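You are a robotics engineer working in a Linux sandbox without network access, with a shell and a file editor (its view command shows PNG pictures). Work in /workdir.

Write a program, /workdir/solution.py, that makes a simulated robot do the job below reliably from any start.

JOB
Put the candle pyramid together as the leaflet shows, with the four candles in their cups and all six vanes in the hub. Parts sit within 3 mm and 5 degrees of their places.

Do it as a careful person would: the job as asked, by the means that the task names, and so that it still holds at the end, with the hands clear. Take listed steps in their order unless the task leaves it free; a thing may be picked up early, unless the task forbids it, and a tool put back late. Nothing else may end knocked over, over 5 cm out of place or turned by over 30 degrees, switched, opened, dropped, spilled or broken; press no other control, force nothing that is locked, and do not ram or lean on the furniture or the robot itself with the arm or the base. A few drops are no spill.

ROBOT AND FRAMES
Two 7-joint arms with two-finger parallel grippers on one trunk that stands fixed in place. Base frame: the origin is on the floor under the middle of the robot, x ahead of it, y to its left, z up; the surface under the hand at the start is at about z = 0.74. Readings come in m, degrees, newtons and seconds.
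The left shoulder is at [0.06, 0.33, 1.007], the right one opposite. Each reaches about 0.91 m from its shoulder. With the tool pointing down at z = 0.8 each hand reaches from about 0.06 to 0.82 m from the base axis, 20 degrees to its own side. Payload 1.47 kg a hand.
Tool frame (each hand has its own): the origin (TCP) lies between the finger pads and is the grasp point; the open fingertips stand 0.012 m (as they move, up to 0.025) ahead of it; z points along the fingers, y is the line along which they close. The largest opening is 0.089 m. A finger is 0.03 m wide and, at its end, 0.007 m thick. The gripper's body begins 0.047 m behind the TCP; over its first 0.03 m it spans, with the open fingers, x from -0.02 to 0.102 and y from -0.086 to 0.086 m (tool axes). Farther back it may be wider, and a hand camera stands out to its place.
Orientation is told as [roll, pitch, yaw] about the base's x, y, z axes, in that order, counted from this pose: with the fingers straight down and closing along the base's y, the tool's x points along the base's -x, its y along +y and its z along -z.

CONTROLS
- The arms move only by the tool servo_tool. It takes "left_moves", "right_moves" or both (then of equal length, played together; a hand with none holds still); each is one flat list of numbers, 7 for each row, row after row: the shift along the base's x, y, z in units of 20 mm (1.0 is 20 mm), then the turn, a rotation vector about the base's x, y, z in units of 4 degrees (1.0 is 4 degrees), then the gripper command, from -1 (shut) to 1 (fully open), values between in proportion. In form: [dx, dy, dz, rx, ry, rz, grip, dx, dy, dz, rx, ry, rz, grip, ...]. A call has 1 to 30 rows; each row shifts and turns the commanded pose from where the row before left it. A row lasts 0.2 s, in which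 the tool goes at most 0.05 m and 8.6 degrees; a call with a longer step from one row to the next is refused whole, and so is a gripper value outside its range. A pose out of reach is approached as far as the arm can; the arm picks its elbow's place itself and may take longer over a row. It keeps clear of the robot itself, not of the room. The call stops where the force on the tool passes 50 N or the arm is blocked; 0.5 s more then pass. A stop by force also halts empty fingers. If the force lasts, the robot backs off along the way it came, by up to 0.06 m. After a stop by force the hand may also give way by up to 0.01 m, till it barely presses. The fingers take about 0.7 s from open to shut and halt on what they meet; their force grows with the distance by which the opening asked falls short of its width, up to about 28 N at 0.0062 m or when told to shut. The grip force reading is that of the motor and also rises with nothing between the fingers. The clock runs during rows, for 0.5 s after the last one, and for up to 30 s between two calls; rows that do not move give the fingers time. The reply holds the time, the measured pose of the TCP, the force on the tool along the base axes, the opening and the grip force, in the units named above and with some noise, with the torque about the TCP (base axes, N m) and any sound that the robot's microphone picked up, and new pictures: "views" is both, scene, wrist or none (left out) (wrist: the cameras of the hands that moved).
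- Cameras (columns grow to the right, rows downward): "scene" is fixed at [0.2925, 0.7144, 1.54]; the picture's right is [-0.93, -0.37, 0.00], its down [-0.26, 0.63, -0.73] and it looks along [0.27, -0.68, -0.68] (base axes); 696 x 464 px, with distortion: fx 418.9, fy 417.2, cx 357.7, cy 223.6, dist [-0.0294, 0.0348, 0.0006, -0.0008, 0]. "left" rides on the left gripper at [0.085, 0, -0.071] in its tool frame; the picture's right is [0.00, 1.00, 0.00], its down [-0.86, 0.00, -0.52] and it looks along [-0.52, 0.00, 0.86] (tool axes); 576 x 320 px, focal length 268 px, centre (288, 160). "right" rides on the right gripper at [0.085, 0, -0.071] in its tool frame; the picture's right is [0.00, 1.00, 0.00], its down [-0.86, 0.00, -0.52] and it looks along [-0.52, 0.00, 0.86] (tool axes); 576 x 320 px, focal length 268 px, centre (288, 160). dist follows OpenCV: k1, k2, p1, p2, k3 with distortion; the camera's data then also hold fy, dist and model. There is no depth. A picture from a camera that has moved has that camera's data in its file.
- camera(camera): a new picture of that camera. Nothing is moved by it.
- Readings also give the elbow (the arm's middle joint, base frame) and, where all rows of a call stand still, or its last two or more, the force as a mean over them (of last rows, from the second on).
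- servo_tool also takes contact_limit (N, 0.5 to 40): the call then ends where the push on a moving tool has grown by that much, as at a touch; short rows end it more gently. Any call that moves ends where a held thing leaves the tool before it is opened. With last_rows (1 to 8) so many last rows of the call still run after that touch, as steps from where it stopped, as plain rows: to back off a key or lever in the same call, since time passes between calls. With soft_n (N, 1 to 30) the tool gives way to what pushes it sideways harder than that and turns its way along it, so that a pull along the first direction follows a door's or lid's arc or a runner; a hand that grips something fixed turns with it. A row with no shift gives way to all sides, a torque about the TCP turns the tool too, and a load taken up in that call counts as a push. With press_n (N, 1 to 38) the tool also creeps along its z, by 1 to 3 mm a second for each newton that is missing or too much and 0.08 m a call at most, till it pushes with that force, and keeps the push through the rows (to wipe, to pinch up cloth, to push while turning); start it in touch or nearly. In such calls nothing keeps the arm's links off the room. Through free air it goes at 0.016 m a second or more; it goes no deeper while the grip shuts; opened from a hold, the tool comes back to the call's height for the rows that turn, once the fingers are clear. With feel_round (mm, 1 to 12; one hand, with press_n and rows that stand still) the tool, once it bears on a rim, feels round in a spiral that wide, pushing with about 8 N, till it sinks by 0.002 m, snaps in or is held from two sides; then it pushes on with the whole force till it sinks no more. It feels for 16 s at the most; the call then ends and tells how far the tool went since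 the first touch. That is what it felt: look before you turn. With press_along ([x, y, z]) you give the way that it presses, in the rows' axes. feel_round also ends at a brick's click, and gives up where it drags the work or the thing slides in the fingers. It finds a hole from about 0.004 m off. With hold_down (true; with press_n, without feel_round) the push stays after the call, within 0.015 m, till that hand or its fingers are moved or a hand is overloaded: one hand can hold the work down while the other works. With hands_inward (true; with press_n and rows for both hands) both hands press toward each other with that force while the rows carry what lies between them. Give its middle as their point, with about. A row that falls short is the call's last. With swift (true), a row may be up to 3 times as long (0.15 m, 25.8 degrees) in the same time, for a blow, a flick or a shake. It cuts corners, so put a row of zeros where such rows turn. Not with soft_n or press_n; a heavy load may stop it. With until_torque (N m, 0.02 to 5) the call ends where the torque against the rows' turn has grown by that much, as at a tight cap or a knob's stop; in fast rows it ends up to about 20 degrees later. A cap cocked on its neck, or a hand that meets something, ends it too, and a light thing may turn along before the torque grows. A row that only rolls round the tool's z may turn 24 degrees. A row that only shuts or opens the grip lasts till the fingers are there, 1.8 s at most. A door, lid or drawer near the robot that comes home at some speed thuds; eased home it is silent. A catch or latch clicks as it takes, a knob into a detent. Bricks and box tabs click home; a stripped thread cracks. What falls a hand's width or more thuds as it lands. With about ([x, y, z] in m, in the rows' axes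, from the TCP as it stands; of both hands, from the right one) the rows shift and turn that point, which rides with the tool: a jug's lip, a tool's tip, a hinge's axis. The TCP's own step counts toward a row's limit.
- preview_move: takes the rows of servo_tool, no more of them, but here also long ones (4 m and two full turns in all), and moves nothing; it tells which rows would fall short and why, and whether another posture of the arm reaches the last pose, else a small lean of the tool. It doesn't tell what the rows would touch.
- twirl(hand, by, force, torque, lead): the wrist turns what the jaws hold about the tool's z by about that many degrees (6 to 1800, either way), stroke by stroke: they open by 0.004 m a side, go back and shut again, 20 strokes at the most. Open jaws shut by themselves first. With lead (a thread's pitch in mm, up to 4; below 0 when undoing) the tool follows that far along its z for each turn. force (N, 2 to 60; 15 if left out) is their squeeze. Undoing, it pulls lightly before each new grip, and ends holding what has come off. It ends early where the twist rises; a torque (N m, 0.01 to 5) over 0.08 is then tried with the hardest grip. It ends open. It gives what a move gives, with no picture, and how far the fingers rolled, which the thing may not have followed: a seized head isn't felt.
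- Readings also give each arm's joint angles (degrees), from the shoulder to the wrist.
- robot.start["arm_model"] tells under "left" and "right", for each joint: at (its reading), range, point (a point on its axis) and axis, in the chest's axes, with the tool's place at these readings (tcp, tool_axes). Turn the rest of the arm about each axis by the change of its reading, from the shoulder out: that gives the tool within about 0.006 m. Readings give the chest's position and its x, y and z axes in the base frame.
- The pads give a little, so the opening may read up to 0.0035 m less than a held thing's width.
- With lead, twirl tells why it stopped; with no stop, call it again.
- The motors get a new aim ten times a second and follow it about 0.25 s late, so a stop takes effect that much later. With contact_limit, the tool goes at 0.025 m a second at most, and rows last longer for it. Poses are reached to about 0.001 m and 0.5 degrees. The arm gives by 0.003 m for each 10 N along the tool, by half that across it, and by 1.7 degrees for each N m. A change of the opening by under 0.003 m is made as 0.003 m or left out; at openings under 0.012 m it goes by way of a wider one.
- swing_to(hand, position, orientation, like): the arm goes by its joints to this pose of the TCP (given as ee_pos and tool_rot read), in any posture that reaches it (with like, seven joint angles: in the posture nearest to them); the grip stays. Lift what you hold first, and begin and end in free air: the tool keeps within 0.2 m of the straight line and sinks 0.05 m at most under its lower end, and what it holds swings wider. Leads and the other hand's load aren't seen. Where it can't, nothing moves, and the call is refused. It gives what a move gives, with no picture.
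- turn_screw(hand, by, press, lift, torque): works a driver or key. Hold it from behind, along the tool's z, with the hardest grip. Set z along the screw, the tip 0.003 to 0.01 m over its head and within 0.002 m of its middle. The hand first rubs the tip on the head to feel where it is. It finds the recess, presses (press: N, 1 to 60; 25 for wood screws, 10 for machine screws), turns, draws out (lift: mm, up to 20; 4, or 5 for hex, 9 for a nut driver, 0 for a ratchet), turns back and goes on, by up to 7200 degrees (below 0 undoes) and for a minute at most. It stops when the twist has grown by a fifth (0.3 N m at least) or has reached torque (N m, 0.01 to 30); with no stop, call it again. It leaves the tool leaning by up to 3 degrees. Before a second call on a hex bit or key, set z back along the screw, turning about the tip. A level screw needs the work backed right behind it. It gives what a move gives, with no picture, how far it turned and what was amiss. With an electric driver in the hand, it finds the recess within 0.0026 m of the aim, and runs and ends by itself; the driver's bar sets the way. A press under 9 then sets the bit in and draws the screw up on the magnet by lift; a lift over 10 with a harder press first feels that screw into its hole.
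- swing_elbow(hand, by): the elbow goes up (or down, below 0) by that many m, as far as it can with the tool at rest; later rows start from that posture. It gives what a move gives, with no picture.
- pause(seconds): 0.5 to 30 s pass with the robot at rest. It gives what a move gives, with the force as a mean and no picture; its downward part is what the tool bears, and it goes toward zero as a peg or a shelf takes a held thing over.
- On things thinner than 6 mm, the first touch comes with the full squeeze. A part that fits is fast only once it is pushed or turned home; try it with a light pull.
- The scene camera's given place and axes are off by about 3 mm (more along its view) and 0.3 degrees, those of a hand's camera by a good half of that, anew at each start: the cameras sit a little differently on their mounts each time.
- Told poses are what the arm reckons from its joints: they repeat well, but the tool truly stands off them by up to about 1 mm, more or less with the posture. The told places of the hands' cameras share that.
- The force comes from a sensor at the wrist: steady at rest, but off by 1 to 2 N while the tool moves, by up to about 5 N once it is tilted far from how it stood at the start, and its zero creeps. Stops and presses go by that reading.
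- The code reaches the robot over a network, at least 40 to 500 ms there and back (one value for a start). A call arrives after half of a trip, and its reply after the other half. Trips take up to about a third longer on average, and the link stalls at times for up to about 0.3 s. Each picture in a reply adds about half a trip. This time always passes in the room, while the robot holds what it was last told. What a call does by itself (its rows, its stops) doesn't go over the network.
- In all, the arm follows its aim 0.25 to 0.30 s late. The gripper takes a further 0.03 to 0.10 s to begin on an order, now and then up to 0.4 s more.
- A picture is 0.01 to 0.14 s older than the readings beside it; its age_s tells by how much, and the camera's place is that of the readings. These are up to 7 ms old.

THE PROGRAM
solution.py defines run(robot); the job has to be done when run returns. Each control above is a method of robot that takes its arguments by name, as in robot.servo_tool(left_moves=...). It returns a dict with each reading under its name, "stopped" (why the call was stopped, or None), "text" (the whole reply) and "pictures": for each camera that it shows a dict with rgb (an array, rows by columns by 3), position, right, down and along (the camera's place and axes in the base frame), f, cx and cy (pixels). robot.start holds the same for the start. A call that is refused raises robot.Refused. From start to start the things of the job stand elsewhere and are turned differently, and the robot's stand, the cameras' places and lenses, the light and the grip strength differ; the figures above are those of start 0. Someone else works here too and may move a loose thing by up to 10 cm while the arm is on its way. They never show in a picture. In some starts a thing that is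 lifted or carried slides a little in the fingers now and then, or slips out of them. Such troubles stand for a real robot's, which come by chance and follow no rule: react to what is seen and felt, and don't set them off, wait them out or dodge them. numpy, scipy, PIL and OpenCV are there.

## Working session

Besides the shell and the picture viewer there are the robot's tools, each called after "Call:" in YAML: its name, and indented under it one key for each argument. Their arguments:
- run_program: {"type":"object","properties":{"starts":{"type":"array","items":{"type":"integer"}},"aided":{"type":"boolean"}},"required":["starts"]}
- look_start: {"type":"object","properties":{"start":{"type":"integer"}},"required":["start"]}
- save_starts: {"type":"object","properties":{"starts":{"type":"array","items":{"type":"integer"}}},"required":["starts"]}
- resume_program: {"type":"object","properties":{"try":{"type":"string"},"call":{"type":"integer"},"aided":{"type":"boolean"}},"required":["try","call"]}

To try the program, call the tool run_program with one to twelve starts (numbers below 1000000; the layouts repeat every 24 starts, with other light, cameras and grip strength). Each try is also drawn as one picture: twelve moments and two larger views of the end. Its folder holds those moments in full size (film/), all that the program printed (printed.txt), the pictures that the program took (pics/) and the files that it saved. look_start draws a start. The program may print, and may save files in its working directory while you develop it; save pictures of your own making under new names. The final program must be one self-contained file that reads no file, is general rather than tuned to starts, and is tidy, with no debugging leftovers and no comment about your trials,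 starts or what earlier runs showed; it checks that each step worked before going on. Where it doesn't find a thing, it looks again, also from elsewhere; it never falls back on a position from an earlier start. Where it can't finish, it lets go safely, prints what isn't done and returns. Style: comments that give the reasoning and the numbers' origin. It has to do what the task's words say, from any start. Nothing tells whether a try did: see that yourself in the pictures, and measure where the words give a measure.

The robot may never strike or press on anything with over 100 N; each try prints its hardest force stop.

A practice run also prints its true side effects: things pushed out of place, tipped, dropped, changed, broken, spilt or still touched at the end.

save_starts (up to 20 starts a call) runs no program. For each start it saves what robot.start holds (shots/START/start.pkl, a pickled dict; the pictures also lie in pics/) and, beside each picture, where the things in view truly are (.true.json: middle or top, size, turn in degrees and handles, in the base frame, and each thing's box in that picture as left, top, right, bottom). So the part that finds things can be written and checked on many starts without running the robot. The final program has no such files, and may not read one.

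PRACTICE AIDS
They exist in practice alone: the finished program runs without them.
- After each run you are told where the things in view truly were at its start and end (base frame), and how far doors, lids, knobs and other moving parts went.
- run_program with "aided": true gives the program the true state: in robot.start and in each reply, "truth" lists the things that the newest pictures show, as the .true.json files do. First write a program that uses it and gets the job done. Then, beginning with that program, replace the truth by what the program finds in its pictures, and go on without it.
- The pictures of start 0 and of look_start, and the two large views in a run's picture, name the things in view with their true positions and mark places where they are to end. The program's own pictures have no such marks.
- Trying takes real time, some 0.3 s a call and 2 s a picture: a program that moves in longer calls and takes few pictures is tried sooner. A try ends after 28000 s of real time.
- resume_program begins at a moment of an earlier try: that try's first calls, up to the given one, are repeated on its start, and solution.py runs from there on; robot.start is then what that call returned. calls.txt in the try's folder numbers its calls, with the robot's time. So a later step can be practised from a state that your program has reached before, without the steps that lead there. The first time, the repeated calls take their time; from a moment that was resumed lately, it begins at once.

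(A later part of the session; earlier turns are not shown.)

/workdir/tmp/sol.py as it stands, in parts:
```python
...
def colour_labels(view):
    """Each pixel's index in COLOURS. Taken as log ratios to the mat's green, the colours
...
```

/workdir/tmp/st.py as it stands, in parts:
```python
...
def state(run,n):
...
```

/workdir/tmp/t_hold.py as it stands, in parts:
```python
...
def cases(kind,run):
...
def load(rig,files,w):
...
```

```bash
cd /workdir && cat src/h_work.py; cat dev/hooks.py build.py; cat tmp/t_hold.py; cat tmp/lg.sh; cat tmp/ed.py
```

```text
# ---------------------------------------------------------------------------
# Handling the parts.
# ---------------------------------------------------------------------------

def backed_off(tool, distance=STAND_OFF):
    return tool @ shift(z=-distance)


def steps_along(way, size):
    """Offsets that cover this way in even steps of at most this size."""
    count = int(np.linalg.norm(way) / size) + 1
    return np.outer(np.arange(1, count + 1) / count, way)


def close_on(rig, arm, part, grip):
    """Go in along the fingers and close them. The part is then counted as held."""
    tool = part.pose @ grip.tool
    rig.straight(arm, backed_off(tool, 0.035))
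    if rig.feel(arm, steps_along((tool - arm.tool)[:3, 3], 0.003)) and gap(arm.tool, tool) > 0.003:
        rig.straight(arm, backed_off(tool))
        raise Trouble(f"the {arm.name} hand met something on its way to the {part.kind}")
    rig.set_opening(arm, 0)
    # The reading may be up to 3.5 mm under the true width.
    spare = 0.012 if grip.rough else 0.0015
    if not max(grip.width - 0.003 - spare, MM) < arm.opening < grip.width + spare:
        rig.set_opening(arm, grip.opening)
        rig.straight(arm, backed_off(tool))
        raise Trouble(f"the {arm.name} hand didn't get hold of the {part.kind}")
    arm.held, arm.grip, arm.hold = part, grip, inverse(arm.tool) @ part.pose
    if not grip.rough:  # the pads have moved it into the middle between them
        arm.hold = shift(y=-(arm.hold @ grip.tool)[1, 3]) @ arm.hold


def let_go(rig, arm, opening):
    arm.held = None
    rig.set_opening(arm, opening)
    rig.straight(arm, backed_off(arm.tool), 0.008)


def check_hold(rig, arm, views, others=()):
    """Measure how the held part lies in the fingers, together with these other parts."""
    part = arm.held
    support = refit(rig, views, [part, *others], reach=10)
    if (support[part] or 0) < 0.55:
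        find_in_hand(rig, arm, views)
        support = refit(rig, views, [part, *others])
    if (support[part] or 0) < 0.45:
        raise Trouble(f"the {part.kind} isn't in the fingers as it should be")
    return support


def pick(rig, arm, part, grip):
    """Close on a part and lift it. If it jams and brings its holder along, both are put back."""
    in_holder, before = over_mat(part) > 0.003, rig.load_on(arm)
    close_on(rig, arm, part, grip)
    rig.straight(arm, shift(z=LIFT) @ arm.tool, 0.008)
    weight = rig.load_on(arm) - before
    dbg("   weight %s %.2f" % (part.kind, weight), in_holder)  #D
    # The rack weighs 2.2 N, the turntable and the hub 0.8 N, the other parts less; the reading is good to 0.5 N.
    if in_holder and weight > (1.2 if part.kind == "vane" else 1.8):
        rig.feel(arm, steps_along(-UP * LIFT, 0.002))
        let_go(rig, arm, grip.opening)
        raise Trouble(f"the {part.kind} has jammed in its holder")


def take_up(rig, plans, replan):
    """Pick a part up by the first of these plans that has a free way. A close picture
    is taken first; where it shows the part lying otherwise, `replan(part)` gives new plans."""
    views, part = [], None
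    for _ in range(3):
        for plan in plans:
            rig.park(rig.other(plan.arm))
            if rig.try_travel(plan.arm, backed_off(plan.part.pose @ plan.grip.tool), plan.grip.opening):
                break
        else:
            raise Trouble("found no way to take up the next part")
        views = [rig.snap(plan.arm)] + (views if plan.part is part else [])
        arm, part, grip = plan.arm, plan.part, plan.grip
        dbg("take", part.kind, arm.name, "price %.1f" % plan.price, "grip", fmt(grip.tool), "w %.0f" % (grip.width * 1000), "second" * bool(plan.second), "stop" * (plan.stop is not None))  #D
        rig.failures.append((arm, part.pose @ grip.tool))  # until it has proved good
        if not borne_out(rig, views, part, refit(rig, views, [part], reach=8)[part]):
            raise Trouble(f"the {part.kind} isn't where it was seen")
        settle(part)
        for rise in (0, MM):
            raised = replace(grip, tool=inverse(part.pose) @ shift(z=rise) @ part.pose @ grip.tool)
            if np.isfinite(station_costs(rig, arm, part, part.pose[None], [raised], LIFT)[0, 0]):
                pick(rig, arm, part, raised)
                return plan
        plans = replan(part)
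    raise Trouble(f"found no grip on the {part.kind}")


def pass_on(rig, giver, second):
    """Hand the held part to the other hand, which takes it with the grip `second`."""
    part, taker = giver.held, rig.other(giver)
    for pose in itertools.islice(meetings(rig, part, giver, giver.grip_now, second), 8):
        rig.park(taker)
        if rig.try_travel(giver, pose @ giver.grip_now.tool) \
                and rig.try_travel(taker, backed_off(pose @ second.tool), second.opening):
            break
    else:
        raise Trouble(f"found no place to hand the {part.kind} over")
    check_hold(rig, giver, [rig.snap(taker), rig.snap(giver)])
    if hands_apart(giver.grip_now, second) < 0:
        raise Trouble(f"the {part.kind} has slid too far to be handed over")
    close_on(rig, taker, part, second)
    let_go(rig, giver, giver.grip.opening)
    return taker


def lay_down(rig, arm, poses):
    """Put the held part down at the handiest of these poses."""
    part, grip = arm.held, arm.grip_now
    # With the fingertips right down at the mat, the part is let go from a little higher.
    for above in (0.002, 0.006, 0.015):
        prices = station_costs(rig, arm, part, shift(z=above) @ poses, [grip], LIFT)[0]
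        for (index,) in ranked(prices)[:5]:
            if rig.try_travel(arm, shift(z=LIFT) @ poses[index] @ grip.tool):
                rig.feel(arm, steps_along(-UP * (LIFT - 0.008), 0.003)) or rig.feel(arm, steps_along(-UP * 0.009, MM))
                rig.straight(arm, shift(z=MM) @ arm.tool)
                part.pose = poses[index]
                let_go(rig, arm, grip.opening)
                views = [rig.snap(arm)]
                if not borne_out(rig, views, part, refit(rig, views, [part], reach=8)[part]):
                    raise Trouble(f"the {part.kind} has rolled over where it was laid down")
                return settle(part)
    raise Trouble(f"found no place to lay the {part.kind} down")


def way_in(rig, part, seat, height):
    """The part's pose at this height over its seat."""
    pose = seat.pose @ shift(z=height)
    if part.kind == "bar":
        # Until the bar is on, the shaft may lean. The bar goes over its top
        # where it is, and sets it upright before it comes to the tenons.
        shaft = rig.one("turntable").pose
        crossing = carry(shaft, (0, 0, pose[2, 3] - shaft[2, 3]))
        pose[:2, 3] += (crossing - pose[:3, 3])[:2] * np.clip((height - 0.025) / 0.03, 0, 1)
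    return pose


def sits(part, seat):
    """The task's 3 mm and 5 degrees."""
    return gap(part.pose, seat.pose) < 0.003 and tilt(inverse(seat.pose) @ part.pose) < 5


def go_to_seat(rig, arm):
    """Bring the held part over the handiest free seat."""
    part, seats = arm.held, free_seats(rig, arm.held.kind)
    # Of a part that is the same upside down, the end away from the hand is called its foot.
    ends = arm.hold @ symmetries(part.kind)[::len(spins(part.kind))]
    arm.hold = max(ends, key=lambda hold: np.linalg.norm(hold[:3, 3]))
    part.pose = arm.tool @ arm.hold
    prices = seat_costs(rig, arm, part, seats, [arm.grip_now])[0]
    options = [(prices[s, t], replace(seats[s], local=seats[s].local @ spins(part.kind)[t])) for s, t in ranked(prices)]
    options.sort(key=lambda option: option[0] + 3 * rig.times_failed(arm, option[1].pose @ inverse(arm.hold)))
    for _, seat in options[:6]:
        if rig.try_travel(arm, way_in(rig, part, seat, seat.depth + HOVER) @ inverse(arm.hold)):
            return seat
    raise Trouble(f"found no way to a seat for the {part.kind}")


class Seating:
    """Putting the held part into a seat, while the other hand watches from the side."""
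    # Beside the seat's carriers, these seated parts show where it is, or must be there for it.
    LANDMARKS = {"bar": ("turntable", "pillar"), "vane": ("vane",)}

    def __init__(self, rig, arm):
        self.rig, self.arm, self.part, watcher = rig, arm, arm.held, rig.other(arm)
        rig.park(watcher)
        self.seat = seat = go_to_seat(rig, arm)
        self.marks = carriers(seat.carrier) + [part for part in rig.all_of(*self.LANDMARKS.get(self.part.kind, ())) if part.seat]
        edges = np.vstack([carry(part.pose, np.vstack([part.shape.points, part.shape.surface[0][:200]]))
                           for part in [self.part] + self.marks])
        round_mouth = edges[np.argsort(np.linalg.norm(edges - carry(seat.pose, (0, 0, seat.depth + 0.01)), axis=1))[:240:2]]
        stations = [arm.tool, self.tool_at(seat.depth / 2), self.tool_at(0), backed_off(self.tool_at(0))]
        self.eyes = [arm] + [watcher] * watch(rig, watcher, round_mouth, stations, (arm.tool @ CAMERA)[:3, 3])

    def tool_at(self, height):
        return way_in(self.rig, self.part, self.seat, height) @ inverse(self.arm.hold)

    def measure(self, search=False):
        views = [self.rig.snap(eye) for eye in self.eyes]
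        if search and self.part.kind == "vane":
            find_rotor(self.rig, views)
        support = check_hold(self.rig, self.arm, views, self.marks)
        carrier = self.seat.carrier
        if support[carrier] is not None and support[carrier] < CLEARLY_SHOWN:
            raise Trouble(f"the {carrier.kind} isn't where it was")
        for mark in self.marks[len(carriers(carrier)):]:
            if clearly_gone(self.rig, views, mark, support[mark]):
                forget(self.rig, mark)
                raise Trouble(f"a {mark.kind} has left its seat")

    def line_up(self):
        """Come to 5 mm over the mouth, and look again until that changes little."""
        for _ in range(3):
            self.rig.straight(self.arm, self.tool_at(self.seat.depth + 0.005), 0.006)
            self.measure()
            error = as_step(inverse(self.part.pose) @ way_in(self.rig, self.part, self.seat, self.seat.depth + 0.005))
            if np.linalg.norm(error[:2]) < 0.002 and np.linalg.norm(error[3:]) < np.radians(1):
                break

    def lower(self):
        """Feel the way down, in rows of 1 mm where a touch is likely: at the mouth, at the bar's
        tenons and at the bottom. The arm lands less exactly when it also turns, so it doesn't."""
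        likely = [self.seat.depth - MM, 0.0] + [(PILLAR_TENON - 2) * MM] * (self.part.kind == "bar")
        heights = [self.seat.depth + 0.004]
        while heights[-1] > -0.003:
            heights.append(heights[-1] - (MM if min(abs(heights[-1] - height) for height in likely) < 0.0055 else 0.003))
        self.rig.feel(self.arm, [(way_in(self.rig, self.part, self.seat, height) - self.part.pose)[:3, 3] for height in heights])
        dbg("   lowered:", fmt(inverse(self.seat.pose) @ self.part.pose), "F", self.arm.force.round(1))  #D
        # A part that is let go under load may jump out again.
        self.rig.feel(self.arm, [UP * MM / 2, UP * MM])

    def put_in(self):
        """Tells whether the part is in; if not, it is over the seat again."""
        self.measure(search=True)
        if gap(self.arm.tool, self.tool_at(self.seat.depth + HOVER)) > 0.015:
            return False  # the seat has moved, or the part has slid: plan the way anew
        self.rig.failures.append((self.arm, self.tool_at(0)))  # until it has proved good
        for _ in range(3):
            self.line_up()
            self.lower()
            self.measure()
            dbg("   measured", fmt(inverse(self.seat.pose) @ self.part.pose), "F", self.arm.force.round(1))  #D
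            if sits(self.part, self.seat):
                self.rig.failures.pop()
                return True
            self.draw_out(0.005)
        self.draw_out(HOVER)
        return False

    def draw_out(self, over_mouth):
        rise = self.seat.depth + over_mouth - (inverse(self.seat.pose) @ self.part.pose)[2, 3]
        self.rig.straight(self.arm, frame(self.seat.pose[:3, 2] * rise) @ self.arm.tool, 0.006)

    def stays(self):
        views = [self.rig.snap(eye) for eye in self.eyes]
        self.part.pose = self.seat.pose
        if self.part.kind in ("hub", "vane"):
            find_rotor(self.rig, views)
        support = refit(self.rig, views, [self.part] + self.marks, reach=8)[self.part]
        dbg("   SEATED", self.part.kind, fmt(inverse(self.seat.pose) @ self.part.pose), support)  #D
        return (support is None or support > CLEARLY_SHOWN) and sits(self.part, self.seat)

    def leave(self):
        """Let go, and see that the part stays; in doubt, look from elsewhere too."""
        if self.part.kind == "vane":
            self.seat.local = self.seat.local @ DROOP
        self.part.seat = self.seat
        let_go(self.rig, self.arm, self.arm.grip.release)
        if not self.stays():
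            other = self.rig.other(self.arm)
            watch(self.rig, self.arm, carry(self.seat.pose, self.part.shape.surface[0][:120]), [other.tool],
                  (other.tool @ CAMERA)[:3, 3])
            if not self.stays():
                self.part.seat = None
                raise Trouble(f"the {self.part.kind} hasn't stayed in its seat")


def seat_part(rig, arm):
    for _ in range(3):
        seating = Seating(rig, arm)
        if seating.put_in():
            return seating.leave()
    raise Trouble(f"the {arm.held.kind} wouldn't go into its seat")


def carry_out(rig, plans, replan):
    plan = take_up(rig, plans, replan)
    attempt = rig.failures[-1]
    if plan.stop is not None:
        check_hold(rig, plan.arm, [rig.snap(plan.arm)])
        lay_down(rig, plan.arm, plan.stop[None])
    else:
        seat_part(rig, pass_on(rig, plan.arm, plan.second) if plan.second else plan.arm)
    rig.failures = [failure for failure in rig.failures if failure is not attempt]


# ---------------------------------------------------------------------------
# The job.
# ---------------------------------------------------------------------------

def missing(rig):
    """How many parts of each kind aren't in the pyramid yet, in the leaflet's order."""
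    counts = {kind: KIT[kind] - sum(bool(part.seat) for part in rig.all_of(kind)) for kind in STEPS}
    return {kind: count for kind, count in counts.items() if count}


def put_away(rig, arm):
    lay_down(rig, arm, mat_poses(rig, arm.held))


def make_room(rig):
    """Fetch the vanes that the finished pyramid would put out of reach."""
    for vane in rig.all_of("vane"):
        plans = early_move(rig, vane)
        if plans:
            carry_out(rig, plans, lambda part: early_move(rig, part))


def next_part(rig, setbacks):
    """Take the leaflet's next step, or bring its part nearer to it."""
    kind = next(iter(missing(rig)))
    loose = [part for part in rig.all_of(kind) if not part.seat]
    holder = next((arm for arm in rig.arms if arm.held), None)
    if not rig.all_of("base") or not loose:
        raise Trouble(f"can't find the {kind if rig.all_of('base') else 'base'}")
    if holder and holder.held.kind == kind and holder.grip.release and setbacks % 2:
        seat_part(rig, holder)
    elif holder:
        put_away(rig, holder)
    elif kind == "turntable" and not rig.room_made:
        make_room(rig)
        rig.room_made = True
    else:
        planner = Planner(rig, loose[0], free_seats(rig, kind))
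        carry_out(rig, planner.plans(loose), lambda part: planner.plans([part]))


def inspect(rig):
    """Look the finished pyramid over from both sides. A part that no picture shows is to be done again."""
    parts, verdicts = rig.all_of("base", *STEPS), []
    for arm in rig.arms:
        rig.park(rig.other(arm))
        for kinds in (("hub", "vane"), ("candle", "tree")):
            points = np.vstack([carry(part.pose, part.shape.surface[0][:30]) for part in rig.all_of(*kinds)])
            if watch(rig, arm, points, [rig.other(arm).tool], None, (0.28, 0.34)):
                views = [rig.snap(arm)]
                find_rotor(rig, views)
                verdicts.append(refit(rig, views, parts))
    for part in parts:
        supports = [verdict[part] for verdict in verdicts if verdict[part] is not None]
        dbg("   inspected", part.kind, np.round(supports, 2), part.seat and fmt(inverse(part.seat.pose) @ part.pose))  #D
        if supports and max(supports) < CLEARLY_SHOWN:
            if part.seat:
                forget(rig, part)
            raise Trouble(f"the {part.kind} isn't in its place")


def assemble(rig, surveyed=False):
    """Work through the leaflet. After any trouble the mat is surveyed again, since things may have moved."""
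    setbacks, best = 0, sum(KIT.values())
    while setbacks < 6:
        checkpoint(rig)  #D
        try:
            if not surveyed:
                survey(rig)
                surveyed = True
            if not missing(rig):
                return inspect(rig)
            next_part(rig, setbacks)
        except (Trouble, rig.robot.Refused) as trouble:
            print(f"Setback: {trouble}.")
            dbg("TROUBLE", trouble)  #D
            setbacks, surveyed = setbacks + 1, False
        if sum(missing(rig).values()) < best:
            setbacks, best = 0, sum(missing(rig).values())


def set_down(rig, arm):
    """The last resort for a held part: lower it till it touches something, and let go."""
    rig.feel(arm, steps_along(-UP * max(over_mat(arm.held), MM), 0.003))
    let_go(rig, arm, arm.grip.opening)


def wind_up(rig):
    """Leave both hands empty and clear of the work, and tell how the job stands."""
    for arm in rig.arms:
        for way in (put_away, set_down):
            with contextlib.suppress(Trouble, rig.robot.Refused):
                if arm.held:
                    way(rig, arm)
    for arm in rig.arms:
        with contextlib.suppress(Trouble, rig.robot.Refused):
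            rig.park(arm)
    undone = ", ".join(f"{count} x {kind}" for kind, count in missing(rig).items())
    print(f"Not done; still to be put in: {undone}." if undone else "The candle pyramid is put together.")


def run(robot):
    rig = Rig(robot)
    with contextlib.suppress(Trouble, robot.Refused):  # the planned ways may still work from where the arms are
        rig.unwind()
    assemble(rig)
    wind_up(rig)
import pickle as _pk, time as _time, os as _os
_LOG=None
def dbg(*a):
    global _LOG
    if _LOG is None: _LOG=open('log.txt','w')
    print(*a,file=_LOG,flush=True)
U6=np.array([1e3,1e3,1e3,57.2958,57.2958,57.2958])
def fmt(pose): return str(((as_step(pose)*U6).round(1)+0.0).tolist())
_NAME={'pyramid base':'base','turntable':'turntable','wooden fir tree':'tree','pillar':'pillar','bridge bar':'bar','candle':'candle','vane hub':'hub','vane':'vane'}
_N=[0,0]
def seen(view,reply):
    tr=reply.get('truth');view.truth=(tr['things'] if isinstance(tr,dict) else tr) or []
    _N[0]+=1;view.number=_N[0]
def fitted(rig,views,parts,fit,shown):
    _N[1]+=1
    dbg('    fit %d views'%_N[1],[v.number for v in views],'offs',[(fit.unknowns[6*k:6*k+3]*1000).round(1).tolist() for k in range(len(parts),len(parts)+len(views)-1)])
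    newest=max(views,key=lambda v:v.number)
    T=newest.truth+[t for v in views for t in v.truth]
    for k,p in enumerate(parts):
        c=[t for t in T if _NAME.get(t['name'])==p.kind and np.linalg.norm(p.middle-t['centre'])<0.03]
        t=min(c,key=lambda t:round(np.linalg.norm(p.middle-t['centre']),2),default=None)
        dbg('       %-9s sup %.2f n%4d fill %.2f'%(p.kind,shown[k].mean() if len(shown[k]) else 0,len(shown[k]),fill(views,p,rig.blockers(p))),'d',((fit.unknowns[6*k:6*k+6]*U6).round(1)+0.0).tolist(),
            'T %s tilt %.1f/%.1f'%(((p.middle-t['centre'])*1000).round(1).tolist(),tilt(p.pose),t['tilt']) if t else '')
    if len(views)<=2 and all(np.linalg.norm(v.eye-parts[0].middle)<0.4 for v in views):
        ims=[]
        for v in views:
            im=v.rgb[...,::-1].astype(np.uint8).copy()
            for p in parts:
                px=v.project(carry(p.pose,v.edges_of(p.shape,p.pose,rig.blockers(p))[0])).round().astype(int)
                im[px[:,1],px[:,0]]=(255,255,0)
            ims.append(im)
        cv2.imwrite('fit%03d.jpg'%_N[1],np.hstack(ims),[cv2.IMWRITE_JPEG_QUALITY,92])
_T=[0.0,0]
def sent(rig,arm,poses,reply):
    old=arm.tool; arm.read(reply); _T[0]=reply['time']
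    dev=(arm.elbow-arm.posture(arm.tool[None]).elbow[0])*1000
    dbg("         rows",arm.name,len(poses),"err",fmt(inverse(poses[-1])@arm.tool),"F",arm.force.round(1),"w %.1f"%(arm.opening*1000),'ELB %s'%dev.round() if np.linalg.norm(dev)>70 else '',(reply["stopped"] or "")[:75],"t %.1f"%reply["time"])
def checkpoint(rig):
    _T[1]+=1
    dbg('CHECKPOINT',_T[1],'seated',sum(bool(p.seat) for p in rig.parts),'t %.1f'%_T[0],'cpu %.0f'%_time.process_time())
    if not any(a.held for a in rig.arms):
        _pk.dump(dict(parts=[(p.kind,p.pose,p.seat and (rig.parts.index(p.seat.carrier),p.seat.local,p.seat.depth)) for p in rig.parts],mat=rig.mat,mounts=[a.mount for a in rig.arms],grips=[a.grip_command for a in rig.arms],tools=[a.tool for a in rig.arms],t=_T[0]),open('state%d.pkl'%_T[1],'wb'))
import sys,glob,re,pickle
final='--final' in sys.argv
args=[a for a in sys.argv[1:] if not a.startswith('--')]
s=''.join(open(f).read() for f in sorted(glob.glob('/workdir/src/*.py')))
if final: s=''.join(l for l in s.splitlines(True) if not l.rstrip().endswith('#D'))
else: s+='\n\n'+open('/workdir/dev/hooks.py').read()
if '--resume' in sys.argv:   # build.py --resume runs/NNN_startS CHECKPOINT [dev files]
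    run,n,*args=args
    raw=open(f'{run}/state{n}.pkl','rb').read();t=pickle.loads(raw)['t']
    calls=[l.split() for l in open(f'{run}/calls.txt') if l[0].isdigit()]
    print('call',[c for c in calls if abs(float(c[1])-t)<0.25][:4])
    s+=f'''
def restore(robot):
    S=_pk.loads({raw!r})
    robot.start.setdefault('arm_model',{pickle.load(open('/workdir/shots/'+str(int(run.split('start')[1].strip('/'))%24)+'/start.pkl','rb'))['arm_model']!r})
    rig=Rig(robot);rig.mat=S['mat'];rig.parts=[Part(k,p) for k,p,_ in S['parts']];rig.room_made=True
    for part,(_,_,seat) in zip(rig.parts,S['parts']):
        if seat: part.seat=Seat(rig.parts[seat[0]],*seat[1:])
    for a,m,g in zip(rig.arms,S['mounts'],S['grips']): a.mount,a.grip_command=m,g
    return rig
def run(robot):
    rig=restore(robot);assemble(rig,True)
    wind_up(rig)
'''
for f in args: s+='\n\n'+open(f).read()
open('/workdir/solution.py','w').write(s)
open('/workdir/tmp/sol.py','w').write(s)
import sys,re,glob,os
sys.path.insert(0,'/workdir/tmp')
import sol
from st import *
sol.dbg=lambda *a:None; sol.fitted=lambda *a:None
def cases(kind,run):
    d='/workdir/runs/'+run;L=open(d+'/log.txt').read().splitlines()
    pics=sorted((f for f in glob.glob(d+'/pics/*.json') if not os.path.basename(f).startswith('000') and 'true' not in f),key=lambda f:int(os.path.basename(f).split('_')[0]))
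    cur=None;cp=0
    for i,l in enumerate(L):
        if l.startswith('CHECKPOINT'):
            cp=int(l.split()[1])
            if cur and cur['fits']: yield cur
            cur=None
        if l.startswith('take') and l.split()[1]==kind and 'second' not in l and 'stop' not in l:
            g=np.array(eval(l[l.index('['):l.index(']')+1]))/U6
            cur=dict(line=i+1,cp=cp,arm=l.split()[2],grip=nudge(g),fits=[],w=float(l.split()[13])/1000)
        elif cur and l.startswith('    fit'):
            vs=eval(l[l.index('['):l.index(']')+1])
            m=re.search(r'^\s+%s\s+sup (\S+).*tilt (\S+)/(\S+)'%kind,L[i+1])
            if m and len(vs)==2 and 'SEATED' not in ''.join(L[i+2:i+5]): cur['fits'].append((l.split()[1],[pics[v-1] for v in vs],float(m[2]),float(m[3])))
def load(rig,files,w):
    arms=[next(a for a in rig.arms if a.name in os.path.basename(f)) for f in files]
    for a,f,o in zip(arms,files,(w,FULL_OPENING)):
        a.tool,a.opening=tool_of(f),o
        if a.held: a.held.pose=a.tool@a.hold
    views=[]
    for a,f in zip(arms,files):
        p=json.load(open(f));p['rgb']=cv2.imread(f[:-4]+'png')[...,::-1]
        views.append(View(p,a.mount,a.tool,a.opening,rig.other(a).outline))
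    return views
def replay(kind,run,c,swing=0,slide=0):
    rig=state(run,c['cp']);arm=next(a for a in rig.arms if a.name==c['arm'])
    part=next(p for p in rig.all_of(kind) if not p.seat)
    arm.held,arm.grip=part,Grip(c['grip'],c['w'],.03,.03,0)
    P=shift(z=fingertip(c['w'])-0.012)
    arm.hold=P@shift(z=slide)@turn('y',swing)@inverse(P)@inverse(c['grip'])
    out=[]
    for n,files,est,true in c['fits']:
        views=load(rig,files,c['w'])
        try: s=check_hold(rig,arm,views,carriers(rig.one(STEPS[kind][0])))[part]
        except Trouble: s=0
        out.append((n,s,tilt(part.pose),true,est,fill(views,part,rig.blockers(part))))
    return out
if __name__=='__main__':
    kind=sys.argv[1];swing=float(sys.argv[2])
    for run in sys.argv[3:]:
        for c in cases(kind,run):
            out=replay(kind,run,c,swing);e=np.array([o[2]-o[3] for o in out]);old=np.array([o[4]-o[3] for o in out])
            print(run[-7:],c['line'],'lean',round(np.degrees(np.arctan2(c['grip'][2,0],-c['grip'][2,2]))),'max err %.1f (was %.1f) sup %.2f-%.2f'%(abs(e).max(),abs(old).max(),min(o[1] for o in out),max(o[1] for o in out)),' '.join('%s[%.2f %.0f/%.0f]'%o[:4] for o in out[:9]) if abs(e).max()>2.5 else '',flush=True)
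#!/bin/bash
# brief log: troubles and anything unusual
for d in "$@"; do echo "== $d: $(grep -c SEATED $d/log.txt) checks, $(grep CHECKPOINT $d/log.txt | tail -1)"
python3 - "$d" <<'PY'
import sys,re
L=open(sys.argv[1]+'/log.txt').read().splitlines();out=[];take='';n=0
for i,l in enumerate(L):
    if l.startswith('take'):
        take=l;n=0;w=l.split()
        if float(w[4])>6 or 'stop' in l: out.append('%d %s %s %s %s'%(i+1,w[1],w[2],w[4],' '.join(w[13:])))
    elif 'TROUBLE' in l or 'GONE' in l: out.append('%d %s'%(i+1,l.strip()[:120]))
    elif 'no route' in l: out.append('%d noroute'%(i+1))
    elif 'lowered' in l:
        n+=1
        if n>1: out.append('%d again %s'%(i+1,take.split()[1]))
    elif 'SEATED' in l and not l.endswith('None') and float(l.split()[-1])<0.6: out.append('%d %s'%(i+1,l.strip()))
    elif 'guess' in l and 'hub' not in l: out.append('%d %s'%(i+1,l.strip()[:60]))
    elif 'stopped' in l and 'force on the tool changed' not in l and 'rows' in l: out.append('%d %s'%(i+1,l[l.index('stopped'):][:70]))
print(' | '.join(out))
PY
done
def sub(name, old, new, count=1):
    import glob
    path=glob.glob(f'/workdir/src/{name}*')[0] if len(name)==1 else '/workdir/'+name
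    s=open(path).read()
    assert old in s, (path, old[:70])
    open(path,'w').write(s.replace(old,new,count))
```

```bash
cd /workdir && python3 build.py && time python3 tmp/t_hold.py candle 0 020_start13 020_start17 020_start9 020_start12 020_start2 020_start6 019_start1 019_start20 019_start23; cat tmp/st.py; cat tmp/m.py
```

```text
start13 467 lean -15 max err 0.4 (was 0.5) sup 0.82-0.85 
start13 502 lean -15 max err 6.0 (was 7.9) sup 0.67-0.82 56[0.71 1/0] 57[0.80 2/1] 58[0.79 1/0] 59[0.78 7/1] 60[0.67 7/8] 61[0.79 1/2] 62[0.81 1/0] 63[0.69 7/1] 64[0.70 8/9]
start13 602 lean -45 max err 0.4 (was 0.2) sup 0.82-0.86 
start13 637 lean 60 max err 5.4 (was 21.3) sup 0.75-0.91 78[0.91 5/0] 79[0.91 1/5] 80[0.90 5/9] 81[0.84 10/14] 82[0.86 10/14] 83[0.87 12/16] 84[0.87 13/16] 85[0.80 16/20] 86[0.79 17/20]
start17 414 lean -15 max err 0.7 (was 1.1) sup 0.64-0.74 
start17 448 lean -15 max err 0.8 (was 0.9) sup 0.72-0.81 
start17 484 lean 60 max err 18.0 (was 20.1) sup 0.45-0.86 39[0.65 7/0] 40[0.68 4/6] 41[0.70 2/9] 42[0.76 2/10] 43[0.74 4/10] 44[0.69 3/14] 45[0.64 3/17] 46[0.65 3/21] 47[0.60 7/21]
start17 706 lean 60 max err 18.8 (was 20.7) sup 0.56-0.86 85[0.70 7/0] 86[0.75 4/3] 87[0.73 3/7] 88[0.73 2/11] 89[0.71 1/11] 90[0.64 1/12] 91[0.65 1/15] 92[0.67 0/19] 93[0.64 21/19]
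start17 819 lean 60 max err 14.1 (was 6.3) sup 0.57-0.72 105[0.72 4/0] 106[0.71 1/4] 107[0.65 3/4] 108[0.63 3/4] 109[0.68 3/5] 110[0.63 3/6] 111[0.58 3/10] 112[0.57 3/10] 113[0.62 4/10]
start17 985 lean 60 max err 4.7 (was 1.5) sup 0.00-0.79 142[0.75 1/1] 143[0.79 4/2] 144[0.71 0/0] 145[0.63 1/1] 146[0.00 6/1]
_start9 407 lean -15 max err 2.1 (was 2.3) sup 0.76-0.84 
_start9 440 lean -15 max err 0.7 (was 0.8) sup 0.75-0.79 
_start9 474 lean -45 max err 0.3 (was 0.3) sup 0.72-0.85 
_start9 511 lean 60 max err 4.1 (was 2.3) sup 0.55-0.84 46[0.80 1/1] 47[0.74 2/0] 48[0.59 2/3] 49[0.73 1/3] 50[0.55 5/1] 51[0.84 1/1] 52[0.74 3/1] 53[0.59 3/3] 54[0.60 5/5]
start12 508 lean -15 max err 1.0 (was 1.0) sup 0.79-0.83 
start12 547 lean -15 max err 0.6 (was 0.6) sup 0.73-0.87 
start12 580 lean -15 max err 1.0 (was 0.5) sup 0.72-0.80 
start12 615 lean -15 max err 1.3 (was 9.8) sup 0.61-0.81 
_start2 489 lean -15 max err 1.4 (was 1.5) sup 0.71-0.76 
_start2 527 lean -15 max err 1.4 (was 1.3) sup 0.74-0.77 
_start2 562 lean -30 max err 2.7 (was 3.7) sup 0.69-0.79 79[0.71 2/0] 80[0.69 2/4] 81[0.79 1/4]
_start2 598 lean -15 max err 0.5 (was 0.7) sup 0.74-0.82 
_start6 477 lean -15 max err 0.6 (was 0.7) sup 0.81-0.85 
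_start6 523 lean -30 max err 0.9 (was 0.8) sup 0.74-0.87 
_start6 569 lean -45 max err 0.6 (was 0.7) sup 0.68-0.80 
_start6 605 lean 60 max err 2.6 (was 2.7) sup 0.62-0.83 70[0.75 1/0] 71[0.80 1/1] 72[0.66 2/0] 73[0.62 0/3] 74[0.83 1/3]
_start1 332 lean -30 max err 0.9 (was 0.9) sup 0.83-0.87 
_start1 379 lean -15 max err 1.3 (was 1.4) sup 0.76-0.80 
_start1 416 lean -15 max err 0.1 (was 0.7) sup 0.76-0.78 
_start1 452 lean -15 max err 0.7 (was 0.9) sup 0.76-0.79 
start20 414 lean -15 max err 0.5 (was 0.6) sup 0.70-0.73 
start20 449 lean -15 max err 0.9 (was 0.9) sup 0.66-0.76 
start20 484 lean -30 max err 1.2 (was 3.8) sup 0.66-0.72 
start20 518 lean -45 max err 2.5 (was 3.0) sup 0.58-0.62 
start23 358 lean -15 max err 0.6 (was 0.5) sup 0.83-0.92 
start23 391 lean -15 max err 0.7 (was 0.7) sup 0.81-0.88 
start23 427 lean -30 max err 0.7 (was 0.4) sup 0.84-0.87 
start23 462 lean -30 max err 0.7 (was 0.9) sup 0.85-0.86 
import sys,pickle,json,glob
sys.path.insert(0,'/workdir/tmp')
from sol import *
class Fake: pass
def state(run,n):
    s=int(run.split('start')[1])%24
    r=Fake();r.start=pickle.load(open(f'/workdir/shots/{s}/start.pkl','rb'))
    S=pickle.load(open(f'/workdir/runs/{run}/state{n}.pkl','rb'))
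    rig=Rig(r);rig.mat=S['mat'];rig.parts=[Part(k,p) for k,p,_ in S['parts']]
    for part,(_,_,seat) in zip(rig.parts,S['parts']):
        if seat: part.seat=Seat(rig.parts[seat[0]],*seat[1:])
    for i,a in enumerate(rig.arms):
        a.mount=S['mounts'][i];a.opening=(S['grips'][i]+1)/2*FULL_OPENING;a.tool=S['tools'][i] if 'tools' in S else a.rest
    return rig
def tool_of(js):
    d=json.load(open(js));cam=frame(d['position'],Rotation.from_matrix(np.column_stack([d['right'],d['down'],d['along']])).as_matrix())
    C=CAMERA.copy();C[:3,:3]=Rotation.from_matrix(C[:3,:3]).as_matrix()
    return cam@inverse(C)
import sys,cv2,numpy as np
# m.py cols scale files...
cols,sc=int(sys.argv[1]),float(sys.argv[2]);ims=[cv2.imread(f) for f in sys.argv[3:]]
h=max(i.shape[0] for i in ims);w=max(i.shape[1] for i in ims)
ims=[cv2.copyMakeBorder(i,0,h-i.shape[0],0,w-i.shape[1],0) for i in ims]
while len(ims)%cols: ims.append(ims[0]*0)
im=np.vstack([np.hstack(ims[i:i+cols]) for i in range(0,len(ims),cols)])
cv2.imwrite('/workdir/tmp/v.png',cv2.resize(im,None,fx=sc,fy=sc,interpolation=cv2.INTER_CUBIC if sc>1 else cv2.INTER_AREA))
real	0m34.871s
user	0m34.751s
sys	0m0.197s
```

```bash
cd /workdir && python3 tmp/m.py 1 1.3 runs/020_start17/fit039.jpg runs/020_start17/fit044.jpg runs/020_start13/fit059.jpg
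```

```text
(no output)
```

View /workdir/tmp/v.png

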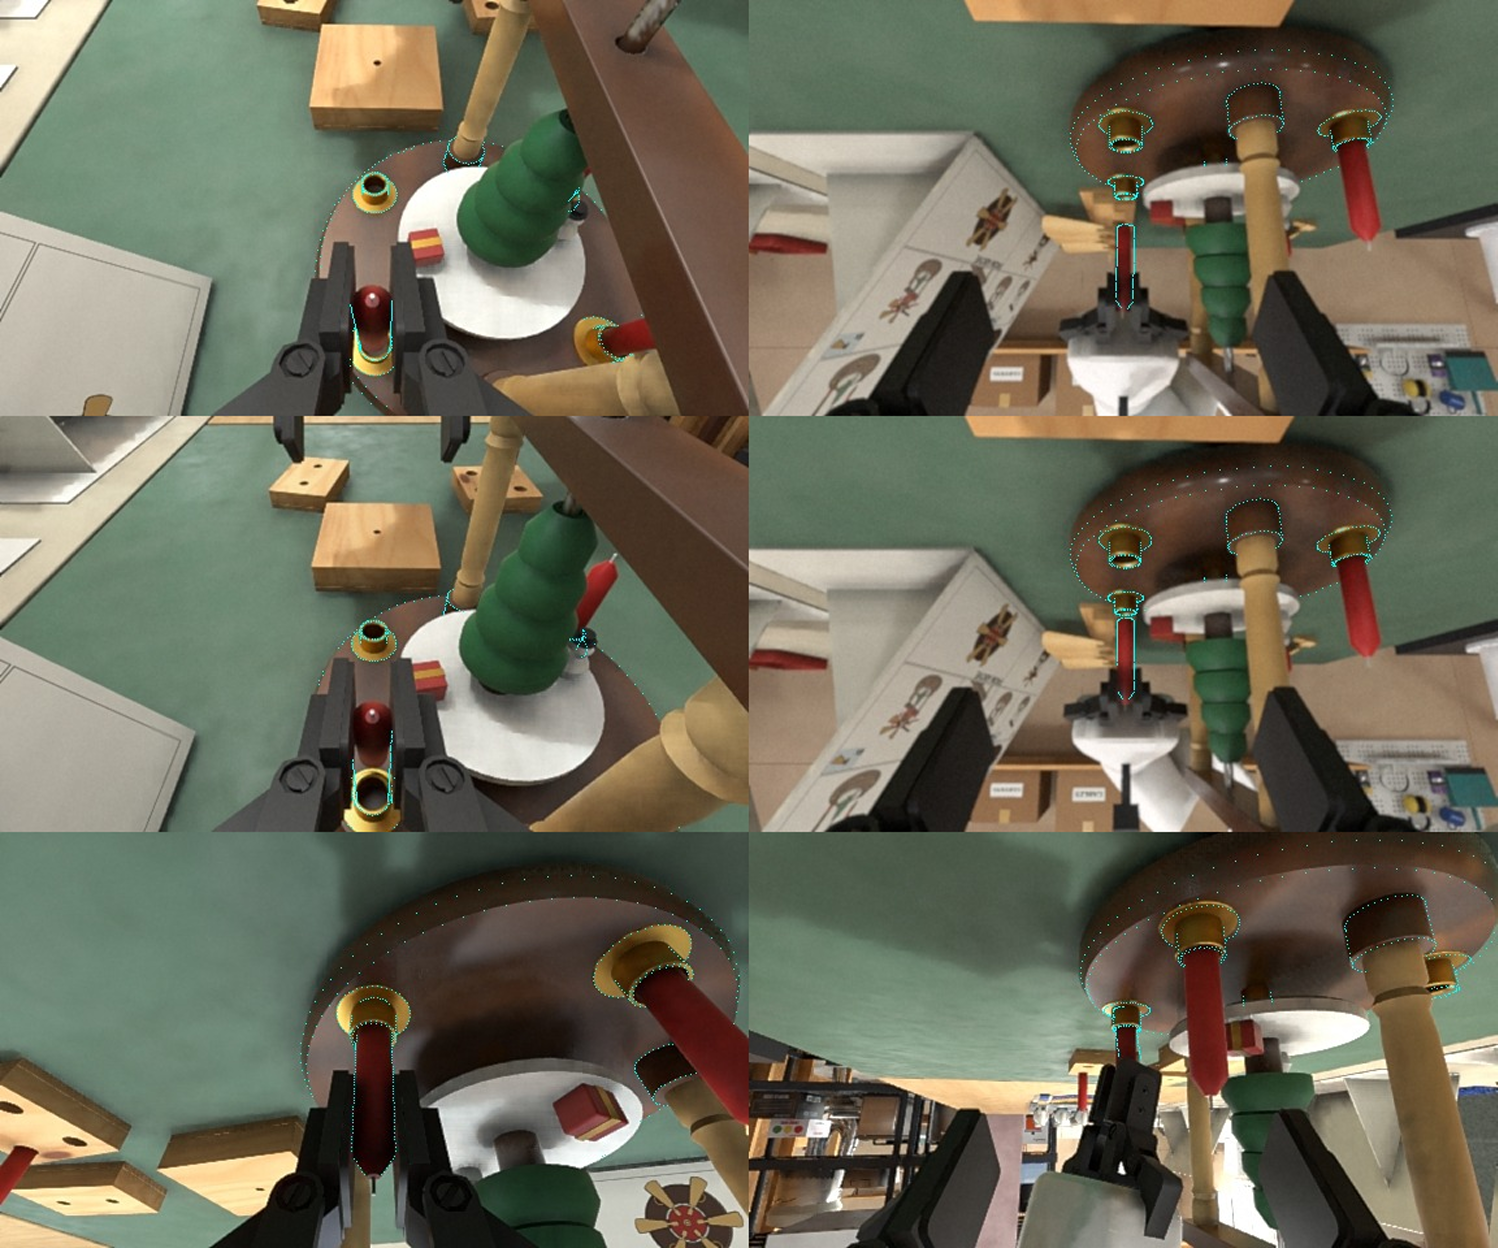

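```bash
cd /workdir && cat > tmp/t_lab.py <<'E'
import sys
sys.path.insert(0,'/workdir/tmp')
from t_hold import *
pal=np.array([(0,0,0),(90,90,90),(60,120,60),(0,70,0),(0,0,255),(255,255,255),(30,60,110),(120,200,230)],np.uint8)
rows=[]
for run,line,k in (('020_start17',484,0),('020_start17',484,5),('020_start13',502,3),('020_start13',637,0),('019_start20',518,1),('020_start9',511,2)):
    c=next(c for c in cases('candle',run) if c['line']==line)
    rig=state(run,c['cp'])
    views=load(rig,c['fits'][k][1],c['w'])
    row=[]
    for v in views:
        s=(slice(110,320),slice(200,380)) if v is views[0] else (slice(60,270),slice(200,380))
        row+=[v.rgb[s][...,::-1].astype(np.uint8),pal[colour_labels(v)][s]]
    rows.append(np.hstack(row))
im=np.vstack([np.hstack(rows[i:i+2]) for i in (0,2,4)])
cv2.imwrite('tmp/v.png',cv2.resize(im,None,fx=1.3,fy=1.3,interpolation=cv2.INTER_NEAREST))
E
python3 tmp/t_lab.py
```

```text
(no output)
```

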